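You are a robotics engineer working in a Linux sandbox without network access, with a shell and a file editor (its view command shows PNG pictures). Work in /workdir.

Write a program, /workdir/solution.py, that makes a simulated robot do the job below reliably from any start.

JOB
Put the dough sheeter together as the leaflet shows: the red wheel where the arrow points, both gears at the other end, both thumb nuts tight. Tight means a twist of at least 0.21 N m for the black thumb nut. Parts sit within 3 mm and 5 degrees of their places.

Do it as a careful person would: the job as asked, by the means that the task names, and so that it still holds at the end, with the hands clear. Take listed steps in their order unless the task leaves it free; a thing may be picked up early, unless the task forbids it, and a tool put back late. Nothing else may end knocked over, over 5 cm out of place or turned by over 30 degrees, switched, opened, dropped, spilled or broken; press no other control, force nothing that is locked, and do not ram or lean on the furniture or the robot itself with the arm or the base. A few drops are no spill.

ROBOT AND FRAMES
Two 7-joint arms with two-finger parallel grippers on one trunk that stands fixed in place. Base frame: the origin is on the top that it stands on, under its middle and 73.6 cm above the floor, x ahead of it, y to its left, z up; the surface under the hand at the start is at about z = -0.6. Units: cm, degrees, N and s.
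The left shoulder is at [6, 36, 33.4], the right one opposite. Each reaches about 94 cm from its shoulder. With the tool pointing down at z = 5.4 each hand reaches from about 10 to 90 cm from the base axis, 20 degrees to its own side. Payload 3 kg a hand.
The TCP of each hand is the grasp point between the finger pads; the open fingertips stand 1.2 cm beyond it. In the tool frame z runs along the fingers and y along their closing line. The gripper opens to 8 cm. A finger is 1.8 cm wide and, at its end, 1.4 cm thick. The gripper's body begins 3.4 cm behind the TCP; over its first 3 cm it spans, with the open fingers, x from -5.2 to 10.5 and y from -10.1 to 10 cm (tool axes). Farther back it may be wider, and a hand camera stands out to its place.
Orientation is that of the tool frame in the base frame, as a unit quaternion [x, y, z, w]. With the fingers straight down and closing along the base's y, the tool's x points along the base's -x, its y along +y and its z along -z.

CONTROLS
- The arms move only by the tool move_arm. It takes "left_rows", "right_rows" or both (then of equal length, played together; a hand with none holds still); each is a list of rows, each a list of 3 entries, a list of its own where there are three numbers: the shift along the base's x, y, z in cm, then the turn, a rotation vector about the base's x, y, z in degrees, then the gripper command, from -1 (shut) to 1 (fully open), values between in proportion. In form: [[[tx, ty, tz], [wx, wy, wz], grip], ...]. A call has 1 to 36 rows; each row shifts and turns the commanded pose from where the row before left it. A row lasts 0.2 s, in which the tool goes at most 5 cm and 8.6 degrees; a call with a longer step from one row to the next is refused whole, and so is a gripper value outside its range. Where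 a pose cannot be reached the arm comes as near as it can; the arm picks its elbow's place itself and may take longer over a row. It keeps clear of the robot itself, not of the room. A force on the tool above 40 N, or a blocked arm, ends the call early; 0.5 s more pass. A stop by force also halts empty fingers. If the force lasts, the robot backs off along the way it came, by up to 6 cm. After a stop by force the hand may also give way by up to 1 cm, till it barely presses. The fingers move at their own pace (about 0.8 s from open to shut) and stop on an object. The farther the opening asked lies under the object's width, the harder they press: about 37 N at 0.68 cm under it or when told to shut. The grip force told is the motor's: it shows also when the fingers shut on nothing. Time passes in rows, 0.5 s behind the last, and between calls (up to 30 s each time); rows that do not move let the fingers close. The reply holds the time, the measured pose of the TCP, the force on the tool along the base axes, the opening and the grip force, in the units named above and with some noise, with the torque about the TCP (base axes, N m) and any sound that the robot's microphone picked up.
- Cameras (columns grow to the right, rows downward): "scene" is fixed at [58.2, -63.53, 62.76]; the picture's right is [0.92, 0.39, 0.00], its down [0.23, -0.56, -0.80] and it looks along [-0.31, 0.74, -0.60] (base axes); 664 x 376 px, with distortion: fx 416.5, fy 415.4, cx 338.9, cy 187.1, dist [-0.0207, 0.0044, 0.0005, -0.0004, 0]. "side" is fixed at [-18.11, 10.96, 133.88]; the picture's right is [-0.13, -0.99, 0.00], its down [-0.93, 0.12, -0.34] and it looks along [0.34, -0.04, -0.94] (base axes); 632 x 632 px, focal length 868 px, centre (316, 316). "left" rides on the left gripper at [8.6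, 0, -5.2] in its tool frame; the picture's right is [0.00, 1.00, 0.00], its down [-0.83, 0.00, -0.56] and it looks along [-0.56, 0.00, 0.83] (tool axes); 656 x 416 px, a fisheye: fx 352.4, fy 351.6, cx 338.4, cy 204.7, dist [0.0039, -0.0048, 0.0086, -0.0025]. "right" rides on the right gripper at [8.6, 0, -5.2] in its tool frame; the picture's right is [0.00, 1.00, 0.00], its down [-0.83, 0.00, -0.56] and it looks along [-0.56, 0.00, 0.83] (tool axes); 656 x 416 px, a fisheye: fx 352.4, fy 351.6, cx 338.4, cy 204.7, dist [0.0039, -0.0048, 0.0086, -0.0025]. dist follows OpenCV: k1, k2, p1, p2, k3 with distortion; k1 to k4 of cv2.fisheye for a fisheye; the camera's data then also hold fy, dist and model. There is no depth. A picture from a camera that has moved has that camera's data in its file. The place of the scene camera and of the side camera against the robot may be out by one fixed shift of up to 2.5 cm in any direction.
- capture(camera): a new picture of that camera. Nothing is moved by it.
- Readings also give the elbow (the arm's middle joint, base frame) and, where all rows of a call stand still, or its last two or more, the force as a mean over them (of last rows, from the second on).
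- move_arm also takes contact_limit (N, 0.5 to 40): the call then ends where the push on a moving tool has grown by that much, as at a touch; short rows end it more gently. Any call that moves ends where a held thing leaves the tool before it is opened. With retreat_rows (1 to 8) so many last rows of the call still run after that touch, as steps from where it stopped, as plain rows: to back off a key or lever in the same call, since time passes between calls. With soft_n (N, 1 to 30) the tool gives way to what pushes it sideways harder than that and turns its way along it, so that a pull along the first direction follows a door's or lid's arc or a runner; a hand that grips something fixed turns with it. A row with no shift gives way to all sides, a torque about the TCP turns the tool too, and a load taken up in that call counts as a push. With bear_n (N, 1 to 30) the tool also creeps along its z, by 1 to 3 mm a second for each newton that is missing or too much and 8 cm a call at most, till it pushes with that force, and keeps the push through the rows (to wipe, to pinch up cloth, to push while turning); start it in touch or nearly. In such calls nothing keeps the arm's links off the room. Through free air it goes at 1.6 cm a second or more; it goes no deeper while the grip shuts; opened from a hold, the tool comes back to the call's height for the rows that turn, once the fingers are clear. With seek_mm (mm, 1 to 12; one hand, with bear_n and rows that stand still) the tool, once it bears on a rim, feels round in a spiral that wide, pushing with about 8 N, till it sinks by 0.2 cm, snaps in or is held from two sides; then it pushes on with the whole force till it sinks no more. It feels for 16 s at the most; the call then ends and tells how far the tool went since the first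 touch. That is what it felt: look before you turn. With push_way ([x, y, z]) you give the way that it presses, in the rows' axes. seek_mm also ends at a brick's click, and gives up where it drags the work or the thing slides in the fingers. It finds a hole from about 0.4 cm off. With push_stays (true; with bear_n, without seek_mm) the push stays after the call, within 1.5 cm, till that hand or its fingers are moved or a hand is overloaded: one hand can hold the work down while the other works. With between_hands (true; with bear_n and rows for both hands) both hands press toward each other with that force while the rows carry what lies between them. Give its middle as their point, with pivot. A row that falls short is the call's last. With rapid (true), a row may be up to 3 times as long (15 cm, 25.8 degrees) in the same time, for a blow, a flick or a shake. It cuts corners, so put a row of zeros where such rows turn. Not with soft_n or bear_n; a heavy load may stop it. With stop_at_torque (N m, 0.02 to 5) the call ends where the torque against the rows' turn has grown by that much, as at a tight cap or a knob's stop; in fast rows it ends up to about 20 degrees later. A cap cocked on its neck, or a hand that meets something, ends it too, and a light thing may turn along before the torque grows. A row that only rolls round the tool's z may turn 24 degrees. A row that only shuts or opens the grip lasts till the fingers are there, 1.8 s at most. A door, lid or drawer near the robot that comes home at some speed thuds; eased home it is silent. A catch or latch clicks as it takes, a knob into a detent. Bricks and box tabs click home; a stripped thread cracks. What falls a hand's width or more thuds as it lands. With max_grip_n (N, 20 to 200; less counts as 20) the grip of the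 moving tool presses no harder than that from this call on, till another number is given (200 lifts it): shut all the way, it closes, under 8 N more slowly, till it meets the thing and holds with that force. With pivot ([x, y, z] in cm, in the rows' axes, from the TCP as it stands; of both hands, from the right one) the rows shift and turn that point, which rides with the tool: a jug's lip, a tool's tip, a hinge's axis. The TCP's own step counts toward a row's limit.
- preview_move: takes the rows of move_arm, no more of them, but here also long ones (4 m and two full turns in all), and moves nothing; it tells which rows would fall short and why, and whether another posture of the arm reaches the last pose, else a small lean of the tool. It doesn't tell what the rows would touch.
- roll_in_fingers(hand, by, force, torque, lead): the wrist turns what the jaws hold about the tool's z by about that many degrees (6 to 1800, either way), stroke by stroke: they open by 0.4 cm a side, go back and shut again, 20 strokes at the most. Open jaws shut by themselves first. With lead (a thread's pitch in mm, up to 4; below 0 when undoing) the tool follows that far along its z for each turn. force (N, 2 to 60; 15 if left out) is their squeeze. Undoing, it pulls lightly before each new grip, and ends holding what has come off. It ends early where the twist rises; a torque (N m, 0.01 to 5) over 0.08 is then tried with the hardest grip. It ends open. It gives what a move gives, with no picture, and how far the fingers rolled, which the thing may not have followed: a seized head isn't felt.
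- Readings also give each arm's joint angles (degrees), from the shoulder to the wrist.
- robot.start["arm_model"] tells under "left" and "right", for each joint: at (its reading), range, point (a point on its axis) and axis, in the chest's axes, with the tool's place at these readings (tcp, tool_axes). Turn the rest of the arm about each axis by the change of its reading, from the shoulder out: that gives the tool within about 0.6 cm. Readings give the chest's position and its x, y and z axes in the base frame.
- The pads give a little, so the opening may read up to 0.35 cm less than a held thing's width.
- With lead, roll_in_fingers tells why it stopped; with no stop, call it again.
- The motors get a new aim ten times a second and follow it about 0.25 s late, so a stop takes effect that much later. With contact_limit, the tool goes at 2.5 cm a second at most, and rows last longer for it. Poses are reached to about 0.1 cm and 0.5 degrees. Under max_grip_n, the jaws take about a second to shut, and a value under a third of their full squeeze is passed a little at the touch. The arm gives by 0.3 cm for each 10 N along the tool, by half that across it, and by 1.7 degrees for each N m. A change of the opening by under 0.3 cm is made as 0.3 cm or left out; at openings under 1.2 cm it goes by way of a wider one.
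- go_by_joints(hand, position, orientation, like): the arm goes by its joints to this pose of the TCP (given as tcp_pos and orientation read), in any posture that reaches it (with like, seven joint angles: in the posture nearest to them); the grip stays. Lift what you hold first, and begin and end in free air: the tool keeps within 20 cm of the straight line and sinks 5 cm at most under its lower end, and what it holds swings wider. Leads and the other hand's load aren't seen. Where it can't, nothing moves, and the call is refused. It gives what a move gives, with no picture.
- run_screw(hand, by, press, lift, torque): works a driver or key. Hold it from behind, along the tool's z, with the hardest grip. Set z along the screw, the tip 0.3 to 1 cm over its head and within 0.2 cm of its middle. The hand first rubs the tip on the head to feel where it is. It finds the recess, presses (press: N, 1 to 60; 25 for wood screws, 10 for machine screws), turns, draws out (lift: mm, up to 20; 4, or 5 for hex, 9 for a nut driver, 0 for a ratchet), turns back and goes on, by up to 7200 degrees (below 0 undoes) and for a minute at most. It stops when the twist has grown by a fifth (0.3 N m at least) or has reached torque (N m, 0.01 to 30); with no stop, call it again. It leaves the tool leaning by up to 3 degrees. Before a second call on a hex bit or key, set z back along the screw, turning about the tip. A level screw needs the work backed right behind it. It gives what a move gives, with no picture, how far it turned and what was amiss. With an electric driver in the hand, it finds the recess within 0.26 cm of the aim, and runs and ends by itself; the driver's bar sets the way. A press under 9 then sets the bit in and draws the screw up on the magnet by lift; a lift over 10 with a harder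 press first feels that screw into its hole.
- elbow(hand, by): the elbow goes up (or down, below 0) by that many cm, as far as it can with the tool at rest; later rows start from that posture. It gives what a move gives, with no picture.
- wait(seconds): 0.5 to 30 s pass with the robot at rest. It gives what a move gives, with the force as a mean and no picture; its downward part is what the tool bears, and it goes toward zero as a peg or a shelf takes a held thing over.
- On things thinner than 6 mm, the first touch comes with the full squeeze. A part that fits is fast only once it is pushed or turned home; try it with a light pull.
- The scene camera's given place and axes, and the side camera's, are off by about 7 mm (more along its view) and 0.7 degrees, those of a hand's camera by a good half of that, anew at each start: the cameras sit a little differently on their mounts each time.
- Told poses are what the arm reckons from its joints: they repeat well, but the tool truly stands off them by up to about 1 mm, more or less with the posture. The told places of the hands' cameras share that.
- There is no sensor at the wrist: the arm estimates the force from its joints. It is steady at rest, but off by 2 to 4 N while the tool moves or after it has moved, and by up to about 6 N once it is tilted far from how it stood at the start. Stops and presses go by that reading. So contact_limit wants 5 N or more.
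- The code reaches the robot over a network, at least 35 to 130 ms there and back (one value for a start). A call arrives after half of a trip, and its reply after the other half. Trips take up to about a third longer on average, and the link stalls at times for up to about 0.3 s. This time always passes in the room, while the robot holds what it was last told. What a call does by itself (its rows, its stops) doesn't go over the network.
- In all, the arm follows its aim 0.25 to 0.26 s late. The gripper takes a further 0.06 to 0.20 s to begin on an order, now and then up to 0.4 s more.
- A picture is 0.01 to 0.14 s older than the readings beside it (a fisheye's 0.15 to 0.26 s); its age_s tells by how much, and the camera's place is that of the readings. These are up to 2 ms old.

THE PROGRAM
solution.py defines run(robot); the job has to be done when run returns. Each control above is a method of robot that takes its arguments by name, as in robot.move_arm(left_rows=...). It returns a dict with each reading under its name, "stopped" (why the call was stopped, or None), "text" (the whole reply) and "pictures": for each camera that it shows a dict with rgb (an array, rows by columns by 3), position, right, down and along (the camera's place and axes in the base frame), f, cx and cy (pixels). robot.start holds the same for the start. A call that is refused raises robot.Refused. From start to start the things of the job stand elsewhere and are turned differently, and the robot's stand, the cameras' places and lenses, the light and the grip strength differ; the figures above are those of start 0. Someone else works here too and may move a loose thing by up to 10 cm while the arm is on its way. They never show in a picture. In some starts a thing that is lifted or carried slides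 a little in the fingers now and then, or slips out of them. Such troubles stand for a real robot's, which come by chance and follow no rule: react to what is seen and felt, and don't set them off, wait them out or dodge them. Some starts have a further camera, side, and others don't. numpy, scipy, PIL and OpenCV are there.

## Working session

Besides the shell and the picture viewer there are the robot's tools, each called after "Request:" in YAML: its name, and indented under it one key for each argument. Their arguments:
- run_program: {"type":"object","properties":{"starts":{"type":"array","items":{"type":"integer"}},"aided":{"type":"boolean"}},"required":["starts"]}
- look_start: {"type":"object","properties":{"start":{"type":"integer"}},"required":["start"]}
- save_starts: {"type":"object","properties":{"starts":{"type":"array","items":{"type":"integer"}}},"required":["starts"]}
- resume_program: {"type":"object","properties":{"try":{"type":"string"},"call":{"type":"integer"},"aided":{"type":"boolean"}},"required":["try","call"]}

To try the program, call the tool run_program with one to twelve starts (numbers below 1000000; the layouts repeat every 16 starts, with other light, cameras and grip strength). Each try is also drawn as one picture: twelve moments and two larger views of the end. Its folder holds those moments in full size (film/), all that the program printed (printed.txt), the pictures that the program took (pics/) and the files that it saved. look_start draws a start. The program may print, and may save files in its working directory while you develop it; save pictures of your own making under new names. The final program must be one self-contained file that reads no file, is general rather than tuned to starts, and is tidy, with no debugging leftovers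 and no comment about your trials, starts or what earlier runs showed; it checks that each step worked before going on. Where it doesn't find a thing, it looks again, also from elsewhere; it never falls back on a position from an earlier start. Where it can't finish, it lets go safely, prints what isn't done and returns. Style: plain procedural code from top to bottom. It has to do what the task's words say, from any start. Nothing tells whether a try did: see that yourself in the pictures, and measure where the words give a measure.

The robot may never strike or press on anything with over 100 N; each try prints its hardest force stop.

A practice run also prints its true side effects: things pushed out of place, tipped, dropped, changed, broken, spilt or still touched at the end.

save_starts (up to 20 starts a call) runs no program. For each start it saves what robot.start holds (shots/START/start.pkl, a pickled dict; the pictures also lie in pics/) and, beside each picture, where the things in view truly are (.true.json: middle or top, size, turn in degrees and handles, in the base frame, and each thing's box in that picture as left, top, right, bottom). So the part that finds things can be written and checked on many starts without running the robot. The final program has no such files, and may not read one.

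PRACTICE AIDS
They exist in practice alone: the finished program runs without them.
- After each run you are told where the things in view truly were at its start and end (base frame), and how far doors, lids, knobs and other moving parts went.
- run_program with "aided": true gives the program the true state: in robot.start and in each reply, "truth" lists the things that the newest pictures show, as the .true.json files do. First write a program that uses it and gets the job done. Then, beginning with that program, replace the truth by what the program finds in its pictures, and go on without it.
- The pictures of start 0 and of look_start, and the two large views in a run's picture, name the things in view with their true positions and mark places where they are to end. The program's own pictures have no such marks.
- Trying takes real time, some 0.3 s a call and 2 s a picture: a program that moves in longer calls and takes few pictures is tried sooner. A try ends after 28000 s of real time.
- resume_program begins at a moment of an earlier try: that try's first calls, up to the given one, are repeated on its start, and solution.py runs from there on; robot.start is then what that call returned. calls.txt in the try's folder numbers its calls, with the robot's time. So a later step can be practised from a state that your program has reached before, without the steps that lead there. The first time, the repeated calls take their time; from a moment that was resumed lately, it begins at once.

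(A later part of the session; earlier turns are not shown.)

```bash
cd /workdir && cut -c1-200 runs/013_start3/log.txt; head -3 runs/013_start3/calls.txt; tail -2 runs/013_start3/calls.txt
```

```text
[   6    4] == checkpoint 13 step 4 clock 411.4 held False
[  14    6] inspect block ['v065', 'v066'] 0.53 [15.96 26.31  0.82] [ 0.   -0.05  0.21] [-0.  0.  1.]
[  15    6] plan upper block right exact 16.3 tilt 20 [-0.    0.82  0.93] 4.3 19.5 0
[  21    7] still there v067 0.51 1.0 [-0.03  0.03 -0.  ] 0.0
[  26    7] still there v068 0.49 1.0 [ 0.24 -0.16 -0.01] 0.1
[  28    7] take right True None [0.   0.05 0.14]
[  30    7] closed 2.27 2.27 [0.2, -0.1, 1.8]
[  35    7] lifted 2.27 [0.7, 0.8, 0.7] [-0.11, -0.19, 0.04]
[  36    7] seat v069 0.53 [-0.09  0.02  0.09] [ 0.13  0.64 -0.24]
[  37    7] == checkpoint 14 step 4 clock 452.5 held True
[  39    7] put in block height 7.5 entry 2.27 short 0.3 tilt 21 [  32.4    15.02   20.    118.89   12.83   60.51 -135.14]
[  40    7] seat v070 0.59 [-0.   -0.01 -0.  ] [-0.05 -0.78  0.01]
[  41    7] frame v070 0.57 [-0.07 -0.06 -0.06] [-0.03  0.07  0.51]
[  46    7] seat v071 0.53 [ 0.   -0.    0.01] [ 0.04 -0.24 -0.01]
[  46    7] frame v071 0.51 [-0.03 -0.07 -0.04] [-0.01  0.02  0.08]
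[  47    7] steady [ 0.01 -0.   -0.11 -0.06 -0.12  0.03]
[  47    7] == checkpoint 15 step 4 clock 461.4 held True
[  51    7] push (0, 0) 0.43 False [2.7, -0.6, 2.8] [-0.01, -0.23, 0.17] [0.11 0.01]
[  60    8] placed ['v073', 'v074'] 0.47 [-0.04  0.1  -0.11]
[  61    8] == checkpoint 16 step 5 clock 478.3 held False
[  69    9] inspect block ['v075', 'v076'] 0.62 [28.81 48.08  0.72] [-0.03 -0.07  0.12] [-0.  0.  1.]
[  69    9] plan upper block left exact 10.7 tilt 20 [ 0.   -0.39  1.08] 4.3 7.5 0
[  73    9] still there v077 0.69 1.0 [ 0.   -0.01 -0.  ] 0.1
[  76   10] still there v078 0.62 1.0 [-0.05  0.01 -0.01] 0.1
[  78   10] take left True None [-0.02 -0.01  0.03]
[  79   10] closed 2.27 2.27 [-1.1, -0.2, 0.9]
[  84   10] == checkpoint 17 step 5 clock 512.9 held False
[  93   11] inspect block ['v079', 'v080', 'v081'] 0.03 [27.61 47.66  8.01] [-1.1  -0.37 -0.19] [0.59 0.03 0.81]
[ 108   13] found block [28.94 47.94  0.72] 0.59
[ 108   13] == checkpoint 18 step 5 clock 545.8 held False
[ 114   14] inspect block ['v086', 'v087'] 0.55 [28.94 47.93  0.68] [-0.01 -0.01 -0.04] [0. 0. 1.]
[ 115   15] plan upper block left exact 37.9 tilt 30 [ 0.   -0.19  1.22] 4.3 7.5 0
[ 118   15] still there v088 0.66 1.0 [-0.04 -0.01  0.  ] 0.6
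[ 121   15] still there v089 0.64 1.0 [ 0.02 -0.01 -0.  ] 0.0
[ 123   15] take left True None [-0.01 -0.03 -0.02]
[ 124   15] closed 2.27 2.27 [-1.5, 0.0, 1.8]
[ 127   15] lifted 2.27 [-1.9, 0.4, -2.1] [-0.03, -0.14, -0.07]
[ 128   15] seat v090 0.68 [ 0.04  0.01 -0.  ] [-0.09 -0.55 -0.18]
[ 129   15] == checkpoint 19 step 5 clock 574.5 held True
[ 132   16] put in block height 7.5 entry 2.27 short 0.3 tilt 30 [ 48.06  14.73   0.   118.21  23.67  70.19  35.24]
[ 133   16] seat v091 0.56 [0.   0.01 0.1 ] [-0.22 -0.9   0.02]
[ 133   16] frame v091 0.59 [ 0.04 -0.05  0.  ] [-0.02 -0.05 -0.08]
[ 138   16] seat v092 0.66 [-0.04 -0.01  0.03] [-0.02 -1.28  0.14]
[ 138   16] frame v092 0.58 [ 0.05 -0.02 -0.01] [ 0.05 -0.07 -0.01]
[ 139   16] steady [ 0.04 -0.04 -0.04 -0.08  0.34 -0.01]
[ 140   16] steady [ 0.05 -0.05 -0.02  0.2  -0.38  0.15]
[ 141   16] steady [-0.02  0.02  0.02  0.03 -0.02 -0.04]
[ 142   16] == checkpoint 20 step 5 clock 587.4 held True
[ 145   16] push (0, 0) 0.26 False [-3.5, 1.0, 2.4] [-0.08, -0.2, -0.05] [-0.05 -0.01]
[ 153   16] placed ['v094', 'v095'] 0.59 [-0.01 -0.06 -0.02]
[ 153   16] == checkpoint 21 step 6 clock 602.0 held False
[ 160   17] inspect bridge ['v096', 'v097'] 0.55 [40.6  16.48  0.63] [-0.02  0.    0.08] [-0. -0.  1.]
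[ 161   18] plan bridge left exact 6.1 tilt 10 [-0.16  0.    2.64] 3.4 7.5 0
[ 165   18] still there v098 0.63 0.94 [-0.02  0.03 -0.02] 0.2
[ 167   19] still there v099 0.52 0.74 [-0.03  0.01 -0.04] 0.2
[ 169   19] take left True None [-0.03 -0.05  0.04]
[ 171   19] closed 1.41 1.39 [-2.5, 0.2, 2.1]
[ 175   19] lifted 1.41 [-0.8, 0.1, -3.6] [-0.06, -0.06, -0.01]
[ 176   19] seat v100 0.65 [0.03 0.   0.08] [-0.15 -0.41  0.17]
[ 177   19] == checkpoint 22 step 6 clock 629.4 held True
[ 180   21] no route left [  25.9    5.     2.5  150.6    8.3   33.4 -158.3] [ 49.62  -6.66   0.   150.67  13.13  29.28 -51.3 ]
[ 190   22] laid [50.  43.  -0.3] [ 0.03 -0.06  0.73] stopped in row 7 (left hand): the force on the tool changed by as much as was asked; the commanded pose now lies on the row's line, as far along a
[ 193   22] == checkpoint 23 step 6 clock 645.6 held False
[ 197   22] inspect bridge ['v101', 'v102'] 0.63 [50.02 42.96 -0.44] [ 0.02 -0.04 -0.14] [ 0.   -0.02  1.  ]
[ 198   23] plan bridge left exact 4.4 tilt 1 [-0.    0.    2.66] 3.4 7.5 0
[ 202   23] still there v103 0.69 1.0 [ 0.06 -0.01 -0.01] 0.1
[ 205   23] still there v104 0.65 1.0 [-0.02  0.02 -0.02] 0.1
[ 207   23] take left True None [-0.05 -0.01  0.02]
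[ 208   23] closed 1.41 1.39 [0.6, 1.1, 2.6]
[ 211   23] lifted 1.41 [-0.5, -0.1, -2.2] [0.01, 0.01, -0.12]
[ 212   23] seat v105 0.66 [0.02 0.   0.04] [ 0.37 -0.05  0.05]
[ 213   23] == checkpoint 24 step 6 clock 673.3 held True
[ 218   24] put in bridge height 4.5 entry 2.09 short 0 tilt 0 [ 50.54  -4.31   0.   145.69  -0.7   38.55 -38.85]
[ 219   24] seat v106 0.66 [-0.   -0.   -0.01] [ 0.08 -0.07  0.03]
[ 219   24] frame v106 0.0 [-0.  0.  0.] [-0.  0. -0.]
[ 223   24] seat v107 0.68 [ 0.02  0.   -0.01] [ 0.02 -0.08  0.01]
[ 223   24] frame v107 0.53 [0.   0.08 0.03] [0.   0.   0.09]
[ 223   24] steady [ 0.01  0.07 -0.03 -0.13  0.16 -0.12]
[ 224   24] steady [-0.   -0.04 -0.04 -0.13  0.16 -0.2 ]
[ 225   24] steady [0.02 0.02 0.05 0.28 0.08 0.28]
[ 227   24] == checkpoint 25 step 6 clock 684.7 held True
[ 231   24] push (0, 0) -0.09 False [-0.3, 1.1, 0.2] [-0.36, -0.22, -0.16] [-0.01 -0.01]
[ 237   24] placed ['v109', 'v110'] 0.52 [ 0.04 -0.09 -0.07]
[ 238   24] == checkpoint 26 step 7 clock 698.5 held False
[ 245   25] inspect nut ['v111', 'v112'] 0.62 [29.88 30.46  1.35] [ 0.   -0.05  0.03] [-0.  0.  1.]
[ 246   26] plan thumb nut right exact 6.2 tilt 0 [0.   0.   1.15] 4.9 7.5 0
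[ 251   26] still there v113 0.49 1.0 [ 0.02 -0.01 -0.  ] 0.0
[ 253   26] still there v114 0.44 1.0 [-0.07 -0.04 -0.01] 0.2
[ 255   26] take right True None [-0.03 -0.02 -0.06]
[ 257   26] closed 2.92 2.87 [2.2, 0.2, 1.0]
[ 261   26] lifted 2.92 [2.2, -0.7, 2.9] [0.07, -0.01, -0.01]
[ 262   26] seat v115 0.68 [-0.09  0.02  0.06] [0.   1.13 0.01]
[ 263   26] == checkpoint 27 step 7 clock 736.4 held True
[ 271   27] put in nut height 4.5 entry 1.31 short 0 tilt 1 [  59.04    6.57    0.    131.36    0.35   43.34 -171.24]
[ 272   27] seat v116 0.69 [-0.01 -0.    0.01] [-0.07 -0.87  0.  ]
[ 272   27] frame v116 0.53 [-0.11  0.05 -0.01] [ 0.01  0.01 -0.15]
[ 276   27] seat v117 0.74 [-0.01  0.    0.01] [-0.03 -0.51  0.  ]
[ 276   27] frame v117 0.54 [-0.04  0.02 -0.05] [-0.07  0.01 -0.24]
[ 277   27] steady [ 0.   -0.06 -0.02 -0.1  -0.12  0.1 ]
[ 278   27] steady [ 0.02 -0.05 -0.01 -0.1  -0.12  0.1 ]
[ 279   27] steady [ 0.06  0.04 -0.03  0.07  0.33  0.1 ]
[ 280   27] == checkpoint 28 step 7 clock 751.7 held True
1 5.1 s go_by_joints
2 8.3 s go_by_joints
3 8.4 s capture
445 750.6 s move_arm
446 751.7 s wait
```

```bash
cd /workdir; ls; wc -l src/*.py dbg.py; cat build.sh rs.py dbg.py
```

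```text
__pycache__
build.sh
cal0.pkl
dbg.py
dev.py
fake.py
frames.pkl
lib0.py
mont.py
off.py
pics
pk.py
rooms.pkl
rs.py
runs
shots
solution.py
src
start0
sv.py
t1.py
t10.py
t11.py
t12.py
t13.py
t14.py
t15.py
t16.py
t17.py
t18.py
t19.py
t2.py
t20.py
t21.py
t22.py
t23.py
t3.py
t4.py
t5.py
t6.py
t7.py
t8.py
t9.py
t_survey.py
test_go.py
tr.py
v
x_guard.py
    79 src/a_head.py
   114 src/b_models.py
   218 src/c_edges.py
   102 src/d_arm.py
   312 src/e_motion.py
   221 src/f_find.py
   137 src/g_room.py
    96 src/h_parts.py
   321 src/i_a_grips.py
   119 src/i_sight.py
   216 src/j_work.py
    65 src/k_run.py
    48 dbg.py
  2048 total
#!/bin/bash
# build.sh [extra files]: src/*.py + dbg.py + extras -> solution.py
cd /workdir; cat src/*.py dbg.py "$@" > solution.py; python3 -m py_compile solution.py && echo built $(wc -l < solution.py)
"""rs.py run mark [extra.py]: builds solution.py to resume at a checkpoint; prints the call number."""
import sys,pickle,glob,base64,zlib,subprocess,re
r=sys.argv[1]; d=glob.glob('/workdir/runs/%s*'%r)[0]
j=pickle.load(open('%s/c%02d.pkl'%(d,int(sys.argv[2])),'rb'))
for t in j['things']: t['model']={k:v for k,v in t['model'].items() if k in('solids','spacing')}
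for t in j['things']:
    import numpy as np
    if t['model']['solids'].shape[1]==8: t['model']['solids']=np.c_[t['model']['solids'],np.zeros(len(t['model']['solids']))]
clock=j['reply']['clock']
calls=[l.split() for l in open(d+'/calls.txt') if re.match(r'\d+ [\d.]+ s wait',l)]
c=min(calls,key=lambda c:abs(float(c[1])-clock))
open('/workdir/v/resume.py','w').write('\n\nimport base64 as _b, zlib as _z\nRESUME = _z.decompress(_b.b64decode(%r))\n'%base64.b64encode(zlib.compress(pickle.dumps(j))))
subprocess.run(['/workdir/build.sh','v/resume.py']+sys.argv[3:])
print('try',d.split('/')[-1],'call',c[0],'clock',clock,c[1])


import pickle as _pickle, time as _time, os as _os
np.set_printoptions(precision=2, suppress=True, linewidth=200)
_T0 = _time.time()
RESUME = None


def debug(*words):
    with open('log.txt', 'a') as out:
        print('[%4.0f %4.0f]' % (_time.time() - _T0, _time.process_time()), *words, file=out)


def keep_view(job, view, picture):
    job['count'] = job.get('count', 0) + 1
    view['name'] = 'v%03d' % job['count']
    small = dict(picture)
    small['rgb'] = cv2.imencode('.png', picture['rgb'])[1]
    _pickle.dump((small, view['hand'], job['told mounts'][view['hand']], view['opening'], job['reply']['clock'],
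                  {h: joints_now(job, h) for h in HANDS}), open(view['name'] + '.pkl', 'wb'))
    _pickle.dump(_state(job), open('s' + view['name'][1:] + '.pkl', 'wb'))


def _state(job):
    state = {k: v for k, v in job.items() if k not in ('robot', 'views', 'body gauge', 'finger gauge', 'grips', 'reply', 'hand points', 'robot points')}
    state['reply'] = {k: v for k, v in job['reply'].items() if k != 'pictures'}
    return state


def checkpoint(job):
    job['mark'] = job.get('mark', 0) + 1
    job['reply'] = job['robot'].wait(seconds=0.5)
    debug('== checkpoint', job['mark'], 'step', job.get('step'), 'clock', job['reply']['clock'], 'held', bool(job['held']))
    _pickle.dump(_state(job), open('c%02d.pkl' % job['mark'], 'wb'))


def resumed(robot):
    if RESUME is None:
        return None
    job = _pickle.loads(RESUME)
    for thing in job['things']:
        if thing['kind'] in MODELS:
            thing['model'] = MODELS[thing['kind']]
    job.update({'robot': robot, 'views': [], 'hand points': group_points(HAND_BODY, 2.2), 'robot points': group_points(ROBOT_FIXED + KEEP_CLEAR, 1.0),
                'body gauge': make_gauge(HAND_BODY, (-6.3, 0, -20.1), (12.1, 11.6, -2.2)),
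                'finger gauge': make_gauge([(pose(), finger_solids(0)[3:])], (-2.2, -1.2, -4.5), (2.3, 3.8, 2.4))})
    job['grips'] = {kind: make_grips(job, kind) for kind in KINDS}
    return job
```

```bash
cd /workdir; cat src/a_head.py src/b_models.py
```

```text
"""Assembles the dough sheeter with two arms and their hand cameras.

Lengths are cm, angles degrees unless named otherwise. A pose is a 4 x 4 matrix.
"""
import cv2
import numpy as np
from scipy.spatial import cKDTree
from scipy.spatial.distance import cdist
from scipy.spatial.transform import Rotation

HANDS = ('left', 'right')
OTHER = {'left': 'right', 'right': 'left'}
X, Y, Z = np.eye(3)
DOWN = np.diag([-1.0, 1.0, -1.0])


# ---------------------------------------------------------------- poses

def turn(axis, degrees):
    """Rotation matrix about an axis."""
    axis = np.asarray(axis, float)
    return cv2.Rodrigues(axis / np.linalg.norm(axis) * np.radians(degrees))[0]


def pose(place=(0, 0, 0), axes=None):
    matrix = np.eye(4)
    matrix[:3, 3] = place
    if axes is not None:
        matrix[:3, :3] = axes
    return matrix


def nudge(six):
    """Pose from a shift and a rotation vector in degrees."""
    return pose(six[:3], cv2.Rodrigues(np.radians(six[3:6]))[0])


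def inverse(matrix):
    return pose(-matrix[:3, :3].T @ matrix[:3, 3], matrix[:3, :3].T)


def apply(matrix, points):
    return np.asarray(points, float) @ matrix[:3, :3].T + matrix[:3, 3]


def shifted(matrix, by):
    return pose(matrix[:3, 3] + by, matrix[:3, :3])


def rotation_vector(axes):
    return np.degrees(Rotation.from_matrix(axes).as_rotvec())


def angle_between(first, second):
    cosine = (np.trace(first[:3, :3].T @ second[:3, :3]) - 1) / 2
    return np.degrees(np.arccos(np.clip(cosine, -1, 1)))


def distance(first, second):
    return np.linalg.norm(first[:3, 3] - second[:3, 3])


def unit(vector):
    return vector / np.maximum(np.linalg.norm(vector, axis=-1, keepdims=True), 1e-9)


def heading(vector):
    return np.degrees(np.arctan2(vector[1], vector[0]))


def slant(vector):
    """How far a direction is from straight up."""
    return np.degrees(np.arccos(np.clip(vector[2], -1, 1)))


def wrapped(degrees):
    return (degrees + 180) % 360 - 180


# ---------------------------------------------------------------- shapes
# A solid is a row: kind, middle, half sizes, and how much x and y taper upwards. The sheeter's parts are given at a nominal
# size; the one scale that they share is measured on the frame.

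BOX, ROD_X, ROD_Z, HOLE = range(4)
SIGNS = (-1, 1)


def box(middle, half, taper=(0, 0)):
    return [BOX, *middle, *half, *taper]


def rod_x(start, end, radius, z=0.0):
    return [ROD_X, (start + end) / 2, 0, z, (end - start) / 2, radius, radius, 0, 0]


def rod_z(x, y, foot, top, radius, kind=ROD_Z):
    return [kind, x, y, (foot + top) / 2, radius, radius, (top - foot) / 2, 0, 0]


def pillar(x, y, foot, top, half_x, half_y, taper=(0, 0)):
    return box((x, y, (foot + top) / 2), (half_x, half_y, (top - foot) / 2), taper)


def bevelled(x, half, height, taper):
    """A box whose top and foot are drawn in over a height."""
    flat = half[2] - height
    return [pillar(x, 0, -flat, flat, *half[:2]), pillar(x, 0, flat, half[2], *half[:2], taper),
            pillar(x, 0, -half[2], -flat, *np.subtract(half[:2], taper), np.negative(taper))]


def model(solids, spacing):
    return {'solids': np.array(solids, float), 'spacing': spacing}


def parts_board(half_length, half_width):
    return model([pillar(0, 0, 0, 1.0, half_length, half_width)]
                 + [pillar(a * 4.95, half_width - 4.8, 1.0, 1.85, 0.6, 3.1) for a in SIGNS], 0.4)


# The frame's x runs along the rollers towards the wheel, z = 0 is the table.
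UPRIGHT_X, STUD_Y, PIN_X, PIN_Y = 7.27, 2.07, 3.53, 6.05
BASE_TOP, SLOT_FLOOR, PIN_POST_TOP, PIN_TOP, UPRIGHT_TOP, STUD_TOP = 0.78, 4.42, 6.7, 7.42, 13.02, 15.1
BRIDGE_THICKNESS = 0.78
CORNERS = [(a, b) for a in SIGNS for b in SIGNS]
ROLLER = [rod_x(-5.98, 5.98, 2.01), rod_x(-6.22, 6.22, 1.31), rod_x(-9.48, -8.64, 2.18)]
MODELS = {
    'frame': model(
        [pillar(0, 0, 0, BASE_TOP, 10.0, 8.5)]
        + [pillar(a * UPRIGHT_X, 0, BASE_TOP, SLOT_FLOOR, 0.79, 1.06) for a in SIGNS]
        + [rod_z(a * UPRIGHT_X, a * STUD_Y, UPRIGHT_TOP, STUD_TOP, 0.39) for a in SIGNS]
        + [pillar(a * UPRIGHT_X, b * 2.085, BASE_TOP, 12.7, 0.79, 1.025) for a, b in CORNERS]
        + [pillar(a * UPRIGHT_X, b * 2.085, 12.7, UPRIGHT_TOP, 0.79, 1.025, (0.18, 0.18)) for a, b in CORNERS]
        + [pillar(a * PIN_X, b * PIN_Y, BASE_TOP, PIN_POST_TOP, 0.84, 1.15) for a, b in CORNERS]
        + [rod_z(a * PIN_X, b * PIN_Y, PIN_POST_TOP, PIN_TOP, 0.3) for a, b in CORNERS]
        + [rod_z(a * 8.55, b * 7.07, BASE_TOP, 0.92, 0.51) for a, b in CORNERS], 0.5),
    'wheel roller': model(ROLLER + [rod_x(-8.64, 8.68, 1.0), rod_x(8.68, 9.88, 3.43)], 0.3),
    'plain roller': model(ROLLER + [rod_x(-8.64, 8.06, 1.0)], 0.3),
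    'block': model(bevelled(0, (0.85, 1.01, 1.1), 0.14, (0, 0.12))
                   + [solid for a in SIGNS for solid in bevelled(a * 0.995, (0.14, 1.4, 0.67), 0.16, (0.045, 0))], 0.25),
    'bridge': model([pillar(0, 0, 0, BRIDGE_THICKNESS, 8.52, 2.94), pillar(0, 0, BRIDGE_THICKNESS, 2.68, 3.36, 0.69)]
                    + [rod_z(a * UPRIGHT_X, a * STUD_Y, 0, BRIDGE_THICKNESS, 0.45, HOLE) for a in SIGNS], 0.3),
    'nut': model([rod_z(0, 0, -0.35, 0.72, 1.43), rod_z(0, 0, -0.75, -0.35, 0.9),
                  rod_z(0, 0, -0.75, 0.72, 0.39, HOLE)], 0.15),
    'plate': model([pillar(0, 0, 0, 0.58, 5.16, 2.83)] + [pillar(a * 5.405, 0, 0, 2.33, 0.245, 2.83) for a in SIGNS]
                   + [rod_z(a * PIN_X, 0, 0, 0.58, 0.42, HOLE) for a in SIGNS], 0.25),
    'rest': model([pillar(0, 0, 0, 1.0, 9.62, 8.01)] + [pillar(a * 7.3, b * 4.56, 1.0, 3.95, 0.58, 1.9) for a, b in CORNERS]
                  + [pillar(a * 7.3, b * 4.56 + c * 1.5, 3.95, 5.15, 0.58, 0.4) for a, b in CORNERS for c in SIGNS], 0.4),
}
SHEET = model([box((0, 0, -0.1), (20.45, 15.3, 0.1))], 1.0)
LEAFLET = model([box((0, 0, -7), (20.9, 15.6, 7))], 0.8)
LEAFLET_LEAN = 57.5
WHEEL_SWEEP = np.array([rod_x(8.85, 9.7, 3.58), rod_x(9.9, 12.3, 3.2)])

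# The hand in the tool's axes, and the robot's fixed parts in the base frame.
CAMERA_AXES = turn(Y, -34.23) @ turn(Z, 90)
NOMINAL_MOUNT = pose((8.55, 0, -5.1), CAMERA_AXES)
HAND_BODY = [
    (pose(), np.array([pillar(0, 0, -5.2, -3.4, 1.9, 10.05), pillar(0, 0, -7.4, -5.2, 2.55, 10.2),
                       pillar(0, 0, -10.8, -7.4, 3.15, 10.4), pillar(0, 0, -14.6, -10.8, 2.4, 10.2),
                       pillar(-4.1, 0, -8.6, -4.45, 1.1, 1.65), rod_z(0, 0, -19, -10.7, 4.5)])),
    (pose((9.1, 0, -6.45), CAMERA_AXES), np.array([box((0, 0, 0), (1.3, 1.3, 1.35))])),
    (pose((5.7, 0, -8.4), turn(Y, -29)), np.array([box((0, 0, 0), (3.6, 0.55, 0.6))]))]
ROBOT_FIXED = [
    (pose(), np.array([rod_z(0, 0, -1, 6, 5.1), pillar(-2.3, 0, 6, 11.5, 10.1, 2.8)]
                      + [pillar(3, a * 36, -1, 0, 13, 10) for a in SIGNS]
                      + [pillar(-1.5, a * 36, 0, 9, 8.2, 9.4) for a in SIGNS]
                      + [rod_z(6, a * 36, 0, 14, 7.3) for a in SIGNS])),
    (pose((0.3, 0, 11), turn(Y, -11.5)), np.array([rod_z(0, 0, 0, 75, 2.0), pillar(1, 0, 70, 90, 8, 8)]))]
# The robot keeps its hands this far from the arms' feet.
KEEP_CLEAR = [(pose(), np.array([rod_z(7.1, a * 35, 0, 18, 9.1) for a in SIGNS]))]


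def finger_solids(opening):
    return np.array([pillar(0, a * (opening / 2 + (inner + outer) / 2), back, tip, half, (outer - inner) / 2)
                     for a in SIGNS for back, tip, inner, outer, half in (
                         (-0.2, 1.2, 0, 1.42, 0.9), (-1.4, -0.2, 0, 1.95, 0.95), (-3.4, -1.4, 0.2, 2.6, 1.05))])


def surface_points(solids, spacing):
    """Points all over the solids' faces."""
    found = []
    for solid in solids[solids[:, 0] != HOLE]:
        lines = [np.linspace(-1, 1, int(np.ceil(2 * half / spacing)) + 1) for half in solid[4:7]]
        spots = np.stack(np.meshgrid(*lines, indexing='ij'), -1).reshape(-1, 3)
        spots = spots[np.abs(spots).max(1) == 1]
        if solid[0] != BOX:
            across = [1, 2] if solid[0] == ROD_X else [0, 1]
            spots[:, across] = unit(spots[:, across]) * np.abs(spots[:, across]).max(1, keepdims=True)
        found.append(solid_points(solid[None], np.zeros(len(spots), int), spots))
    points = np.concatenate(found)
    return points[inside_distance(solids, points) > -0.02]
```

```bash
cd /workdir; cat src/c_edges.py src/d_arm.py
```

```text
# ---------------------------------------------------------------- cameras and edge fitting

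def project(lens, points):
    """Pixels of points given in the axes of a fisheye camera."""
    radius = np.maximum(np.hypot(points[..., 0], points[..., 1]), 1e-9)
    angle = np.arctan2(radius, points[..., 2])
    square = angle * angle
    k = lens['dist']
    spread = angle * (1 + square * (k[0] + square * (k[1] + square * (k[2] + square * k[3])))) / radius
    return points[..., :2] * spread[..., None] * lens['f'] + lens['centre']


def pixel_rays(lens, pixels):
    """Unit rays, in the camera's axes, through pixels."""
    flat = (np.asarray(pixels, float) - lens['centre']) / lens['f']
    spread = np.maximum(np.linalg.norm(flat, axis=-1), 1e-9)
    angle, k = spread, lens['dist']
    for _ in range(4):
        square = angle * angle
        angle = spread / (1 + square * (k[0] + square * (k[1] + square * (k[2] + square * k[3]))))
    return np.concatenate([flat * (np.sin(angle) / spread)[..., None], np.cos(angle)[..., None]], -1)


def inside_distance(solids, points):
    """Signed distance from each point to the nearest of the solids."""
    solids = solids[solids[:, 0] != HOLE]
    offset = np.abs(points[:, None, :] - solids[:, 1:4])
    over = offset - solids[:, 4:7]
    over[..., :2] += np.minimum(solids[:, 7:9], 0)
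    for kind, (first, second) in ((ROD_X, (1, 2)), (ROD_Z, (0, 1))):
        rods = solids[:, 0] == kind
        if rods.any():
            radial = np.hypot(offset[:, rods, first], offset[:, rods, second])
            over[:, rods, first] = radial - solids[rods, 4 + first]
            over[:, rods, second] = -1e3
    outside = np.sqrt((np.maximum(over, 0) ** 2).sum(-1))
    return (outside + np.minimum(over.max(-1), 0)).min(1)


def hidden(solids, eye, points, shrink=0.04):
    """Which points the solids hide from an eye, all in the solids' own axes."""
    solids = solids[solids[:, 0] != HOLE]
    start = eye - solids[:, 1:4]
    way = (points - eye)[:, None, :] + 1e-9
    half = solids[:, 4:7] - shrink
    half[:, :2] -= np.maximum(solids[:, 7:9], 0)
    first, second = (-half - start) / way, (half - start) / way
    enter, leave = np.minimum(first, second).max(-1), np.maximum(first, second).min(-1)
    for kind, across in ((ROD_X, [1, 2]), (ROD_Z, [0, 1])):
        rods = solids[:, 0] == kind
        if rods.any():
            origin, direction = start[rods][:, across], way[:, :, across]
            a = (direction ** 2).sum(-1)
            b = (direction * origin).sum(-1)
            root = b * b - a * ((origin ** 2).sum(-1) - half[rods, across[0]] ** 2)
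            reach = np.sqrt(np.maximum(root, 0))
            enter[:, rods] = np.maximum(enter[:, rods], (-b - reach) / a)
            leave[:, rods] = np.where(root > 0, np.minimum(leave[:, rods], (-b + reach) / a), -1)
    return ((enter < leave) & (enter < 1) & (leave > 0)).any(1)


def solid_points(solids, owner, spots):
    """Points given as shares of their solids' half sizes."""
    half = solids[owner, 4:7].copy()
    half[:, :2] -= solids[owner, 7:9] * (spots[:, 2:3] + 1) / 2
    return solids[owner, 1:4] + half * spots


def crease_spots(solids, spacing):
    """Samples of the sharp edges: owning solid, spot, and a second spot further along the edge."""
    rows = []
    for index, solid in enumerate(solids):
        if solid[0] == BOX:
            for axis in range(3):
                count = max(2, int(round(2 * solid[4 + axis] / spacing)))
                for first in (-1, 1):
                    for second in (-1, 1):
                        for share in (np.arange(count) + 0.5) / count * 2 - 1:
                            spot = np.roll([share, first, second], axis)
                            rows.append([index, *spot, *(spot + 0.01 * np.eye(3)[axis])])
        else:
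            axis = 0 if solid[0] == ROD_X else 2
            count = max(12, int(2 * np.pi * solid[5] / spacing))
            for end in (-1, 1):
                for angle in np.arange(count) * 2 * np.pi / count:
                    rows.append([index, *np.roll([end, np.cos(angle), np.sin(angle)], axis),
                                 *np.roll([end, np.cos(angle + 0.01), np.sin(angle + 0.01)], axis)])
    rows = np.array(rows)
    owner, spots, ahead = rows[:, 0].astype(int), rows[:, 1:4], rows[:, 4:7]
    points = solid_points(solids, owner, spots)
    along = unit(solid_points(solids, owner, ahead) - points)
    side = unit(np.cross(along, np.where(np.abs(along[:, 2:3]) > 0.9, X, Z) + 1e-6))
    side = np.where((solids[owner, :1] == ROD_X), X, side)
    other = np.cross(along, side)
    filled = sum(inside_distance(solids, points + 0.03 * (a * side + b * other)) < 0
                 for a in (-1, 1) for b in (-1, 1))
    bevel = ((solids[owner, 7:9] != 0) & (np.abs(spots[:, :2]) == 1)).any(1)
    sharp = (filled % 2 == 1) | bevel | (solids[owner, 0] == HOLE)
    return owner[sharp], spots[sharp], ahead[sharp]


def outline_spots(model, eye):
    """The sharp edges plus the flanks of the round solids as an eye sees them."""
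    solids = model['solids']
    if 'creases' not in model:
        model['creases'] = crease_spots(solids, model['spacing'])
    owner, spots, ahead = ([part] for part in model['creases'])
    for index in np.flatnonzero((solids[:, 0] == ROD_X) | (solids[:, 0] == ROD_Z)):
        axis = 0 if solids[index, 0] == ROD_X else 2
        _, a, b = np.roll(eye - solids[index, 1:4], -axis)
        count = int(round(2 * solids[index, 4 + axis] / model['spacing']))
        if count == 0 or np.hypot(a, b) <= solids[index, 5]:
            continue
        shares = (np.arange(count) + 0.5) / count * 2 - 1
        for sign in (-1, 1):
            angle = np.arctan2(b, a) + sign * np.arccos(solids[index, 5] / np.hypot(a, b))
            flank = np.roll(np.c_[shares, np.tile([np.cos(angle), np.sin(angle)], (count, 1))], axis, 1)
            owner.append(np.full(count, index))
            spots.append(flank)
            ahead.append(flank + 0.01 * np.eye(3)[axis])
    return np.concatenate(owner), np.concatenate(spots), np.concatenate(ahead)


def visible_edges(view, model, seen, scale, screens):
    """Edge samples that show in a view; seen and the screens' poses are in the camera's axes."""
    solids = model['solids']
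    eye = inverse(seen)[:3, 3] / scale
    owner, spots, ahead = outline_spots(model, eye)
    points = solid_points(solids, owner, spots)
    in_camera = apply(seen, points * scale)
    pixels = project(view['lens'], in_camera)
    step = project(view['lens'], apply(seen, solid_points(solids, owner, ahead) * scale)) - pixels
    height, width = view['image'].shape[:2]
    good = (in_camera[:, 2] > 1) & (pixels > 5).all(1) & (pixels < [width - 6, height - 6]).all(1)
    good[good] = ~hidden(solids, eye, points[good] + 0.03 * unit(eye - points[good]))
    good &= (solids[owner, 0] != HOLE) | (spots[:, 2] * (eye[2] - solids[owner, 3]) > 0)
    for screen, screen_seen, screen_scale in screens:
        back = inverse(screen_seen)
        good[good] = ~hidden(screen, back[:3, 3] / screen_scale, apply(back, in_camera[good]) / screen_scale)
    along = unit(step[good])
    return {'points': points[good], 'pixels': pixels[good], 'normal': np.c_[-along[:, 1], along[:, 0]],
            'owner': owner[good], 'spots': spots[good]}


def sample(image, pixels):
    pixels = pixels.astype(np.float32)
    return cv2.remap(image, pixels[..., 0], pixels[..., 1], cv2.INTER_LINEAR, borderMode=cv2.BORDER_REPLICATE)


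def edge_candidates(view, edges, reach):
    """For each sample the offsets along its normal of the strongest colour steps, with their strengths."""
    steps = np.arange(-reach - 1.5, reach + 1.6, 0.5)
    normal = edges['normal']
    along = np.c_[normal[:, 1], -normal[:, 0]]
    line = edges['pixels'][:, None] + steps[None, :, None] * normal[:, None]
    profile = sum(sample(view['image'], line + side * along[:, None]) for side in (-1.3, 0, 1.3)) / 3
    slope = np.linalg.norm(profile[:, 4:] - profile[:, :-4], axis=-1)
    before, here, after = slope[:, :-2], slope[:, 1:-1], slope[:, 2:]
    peaks = np.where((here >= before) & (here > after), here, 0)
    offsets = steps[3:-3] + 0.25 * (before - after) / np.minimum(before - 2 * here + after, -1e-6)
    best = np.argsort(-peaks, 1)[:, :4]
    rows = np.arange(len(peaks))[:, None]
    strength = np.clip((peaks[rows, best] - view['grain']) / (peaks[rows, best] + 2 * view['grain']), 0, 1)
    return np.where(strength > 0, offsets[rows, best], 1e3), strength


def fit_edges(sights, place, start, spread, reaches=(8, 5, 3, 2)):
    """Fits models to the edges in pictures.

    sights: (view, model, screens) each. place(values) gives for each sight the model's pose in the
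    camera's axes and its scale. start and spread are the prior of the values.
    Returns the values, the share of edges that were found, and the values' covariance.
    """
    start, spread = np.asarray(start, float), np.asarray(spread, float)
    values, share, normal_matrix = start.copy(), 0.0, np.diag(spread ** -2.0)

    def offsets_of(found, at):
        placed = place(at)
        return np.concatenate([
            ((project(sights[index][0]['lens'], apply(placed[index][0], edges['points'] * placed[index][1]))
              - edges['pixels']) * edges['normal']).sum(1) for index, edges in found])

    for reach in reaches:
        found = [(index, visible_edges(view, model, seen, scale, screens))
                 for index, ((view, model, screens), (seen, scale)) in enumerate(zip(sights, place(values)))]
        found = [(index, edges) for index, edges in found if len(edges['points'])]
        if not found:
            return values, 0.0, np.linalg.inv(normal_matrix)
        candidates = [edge_candidates(sights[index][0], edges, reach) for index, edges in found]
        offsets, strength = (np.concatenate(part) for part in zip(*candidates))
        slope = np.array([offsets_of(found, values + step) / 1e-3 for step in np.eye(len(values)) * 1e-3]).T
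        change = np.zeros(len(values))
        for width in np.geomspace(reach * 0.6, max(0.6, reach * 0.2), 6):
            miss = offsets - (slope @ change)[:, None]
            pull = strength * np.exp(-0.5 * (miss / width) ** 2)
            pull = pull / (pull.sum(1, keepdims=True) + 0.15) * strength / max(width, 1.0) ** 2
            weight = pull.sum(1)
            normal_matrix = slope.T @ (slope * weight[:, None]) + np.diag(spread ** -2.0)
            change += np.linalg.solve(normal_matrix,
                                      slope.T @ (pull * miss).sum(1) + (start - values - change) / spread ** 2)
        miss = offsets - (slope @ change)[:, None]
        share = float(np.mean((np.sqrt(strength) * np.exp(-0.5 * (miss / 0.8) ** 2)).max(1)))
        values = values + change
    return values, share, np.linalg.inv(normal_matrix)


def make_view(picture, hand, mount, opening):
    """A hand camera's picture made ready for fitting; tool is the hand's pose when it was taken."""
    told = pose(picture['position'], np.c_[picture['right'], picture['down'], picture['along']])
    told[:3, :3] = Rotation.from_matrix(told[:3, :3]).as_matrix()
    image = cv2.GaussianBlur(np.log(picture['rgb'].astype(np.float32) + 30), (0, 0), 0.6)
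    steps = np.linalg.norm(image[:, 2:] - image[:, :-2], axis=-1)
    lens = {'f': np.array([picture['f'], picture['fy']]), 'dist': np.asarray(picture['dist']),
            'centre': np.array([picture['cx'], picture['cy']])}
    return {'hand': hand, 'rgb': picture['rgb'], 'image': image, 'lens': lens, 'opening': opening,
            'tool': told @ inverse(mount), 'grain': max(0.012, 1.3 * float(np.median(steps)))}


# ---------------------------------------------------------------- arm kinematics

def make_arm(start, hand):
    """Joint axes and a cover of spheres (link, middle, radius) from the robot's own description."""
    told = start['arm_model'][hand]
    chest = np.array(start['chest position'], float)
    point, axis = np.array(told['point']) + chest, unit(np.array(told['axis']))
    tool = pose(told['tcp'] + chest, Rotation.from_matrix(np.array(told['tool_axes']).T).as_matrix())
    shoulder, upper, elbow, wrist = point[1], point[2], point[3], point[4]
    fore = axis[4] * np.sign((wrist - elbow) @ axis[4])
    spheres = [(0, shoulder - Z * drop, 6.2) for drop in (7, 13, 19)]
    spheres += [(1, shoulder + (upper - shoulder) * share, 6.2) for share in (0.25, 0.45, 0.65, 0.85)]
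    spheres += [(3, wrist - fore * back, 6.0) for back in (38, 32, 26, 20)]
    spheres += [(4, wrist, 5.8)]
    for a in SIGNS:
        spheres += [(0, shoulder + a * 6.5 * axis[1], 6.5), (2, elbow + a * 5.5 * axis[3], 6.2),
                    (4, wrist + a * 7.5 * axis[5], 5.0)]
        spheres += [(4, wrist - fore * back + a * aside * axis[5], 4.0) for back, aside in ((7, 8.5), (14, 6.5))]
    spheres += [(5, apply(tool, (0, 0, -back)), 5.2) for back in (18, 24)]
    link, middle, radius = (np.array(column) for column in zip(*spheres))
    cross = np.array([np.cross(np.eye(3), way) for way in axis])
    return {'at': np.array(told['at']), 'range': np.array(told['range']), 'point': point, 'axis': axis,
            'cross': cross, 'tool': tool, 'link': link, 'middle': middle, 'radius': radius}


def link_motions(arm, joints):
    """For rows of joint angles, how each link is turned and shifted from the described posture."""
    angle = np.radians(joints - arm['at'])[:, :, None, None]
    single = np.eye(3) + np.sin(angle) * arm['cross'] + (1 - np.cos(angle)) * (arm['cross'] @ arm['cross'])
    offset = arm['point'] - (single @ arm['point'][:, :, None])[..., 0]
    turns, shifts = [single[:, 0]], [offset[:, 0]]
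    for joint in range(1, 7):
        shifts.append(shifts[-1] + (turns[-1] @ offset[:, joint, :, None])[..., 0])
        turns.append(turns[-1] @ single[:, joint])
    return np.stack(turns, 1), np.stack(shifts, 1)


def tool_poses(arm, turns, shifts):
    poses = np.tile(np.eye(4), (len(turns), 1, 1))
    poses[:, :3, :3], poses[:, :3, 3] = turns[:, 6], shifts[:, 6]
    return poses @ arm['tool']


def sphere_middles(arm, turns, shifts):
    return (turns[:, arm['link']] @ arm['middle'][:, :, None])[..., 0] + shifts[:, arm['link']]


def solve_joints(arm, joints, targets, rounds, frozen=None):
    """Damped least squares towards the target poses; gives the joints and whether each got there."""
    joints = np.array(joints, float)
    for index in range(rounds + 1):
        turns, shifts = link_motions(arm, joints)
        poses = tool_poses(arm, turns, shifts)
        swing = Rotation.from_matrix(targets[..., :3, :3] @ poses[:, :3, :3].transpose(0, 2, 1)).as_rotvec()
        error = np.c_[targets[..., :3, 3] - poses[:, :3, 3], 25 * swing]
        size = np.linalg.norm(error, axis=1)
        if index == rounds or size.max() < 0.01:
            return joints, size < 0.08
        axes = (turns @ arm['axis'][:, :, None])[..., 0]
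        points = (turns @ arm['point'][:, :, None])[..., 0] + shifts
        slope = np.concatenate([np.cross(axes, poses[:, None, :3, 3] - points), 25 * axes], 2)
        if frozen is not None:
            slope[:, frozen] = 0
        error *= np.minimum(1, 12 / np.maximum(size, 1e-9))[:, None]
        damping = (0.2 + np.minimum(size, 10))[:, None, None] * np.eye(6)
        step = slope @ np.linalg.solve(slope.transpose(0, 2, 1) @ slope + damping, error[:, :, None])
        joints = np.clip(joints + np.degrees(step[..., 0]), *arm['range'].T)


def bearing_and_roll(arm, tool):
    """The first and last joint's angles for a tool pose, roughly, with the elbow straight up."""
    inward = np.sign(arm['axis'][0][2])
    bearing = inward * heading(tool[:3, 3] - arm['point'][0])
    return bearing, wrapped(bearing - inward * heading(-tool[:3, 0]) + 45) - 45


def postures(arm, targets):
    """Postures with differently swung elbows that put the tool at the targets, with each one's target."""
    seeds, which = [], []
    for index, target in enumerate(targets):
        bearing, roll = bearing_and_roll(arm, target)
        for swing in (0, -20, 20, -40, 40, -60, 60, -80, 80, -100, 100):
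            for wrap in [0] if abs(roll + 45) < 110 else [0, -360 * np.sign(roll + 45)]:
                seeds.append([bearing - swing, -10, swing, 135, 0, 50, np.clip(roll + wrap, -200, 110)])
                which.append(index)
    joints, reached = solve_joints(arm, seeds, np.array(targets)[which], 28, frozen=2)
    return joints[reached], np.array(which)[reached]


def limit_room(arm, joints):
    return np.minimum(joints - arm['range'][:, 0], arm['range'][:, 1] - joints).min(-1)


def between(first, second, step=3.0, step_angle=8.0):
    """Poses along the straight way from one pose to another, without the first."""
    swing = rotation_vector(second[:3, :3] @ first[:3, :3].T)
    count = int(max(1, np.ceil(distance(first, second) / step), np.ceil(np.linalg.norm(swing) / step_angle)))
    return [pose(first[:3, 3] + share * (second[:3, 3] - first[:3, 3]),
                 nudge(np.r_[0, 0, 0, swing * share])[:3, :3] @ first[:3, :3])
            for share in np.arange(1, count + 1) / count]
```

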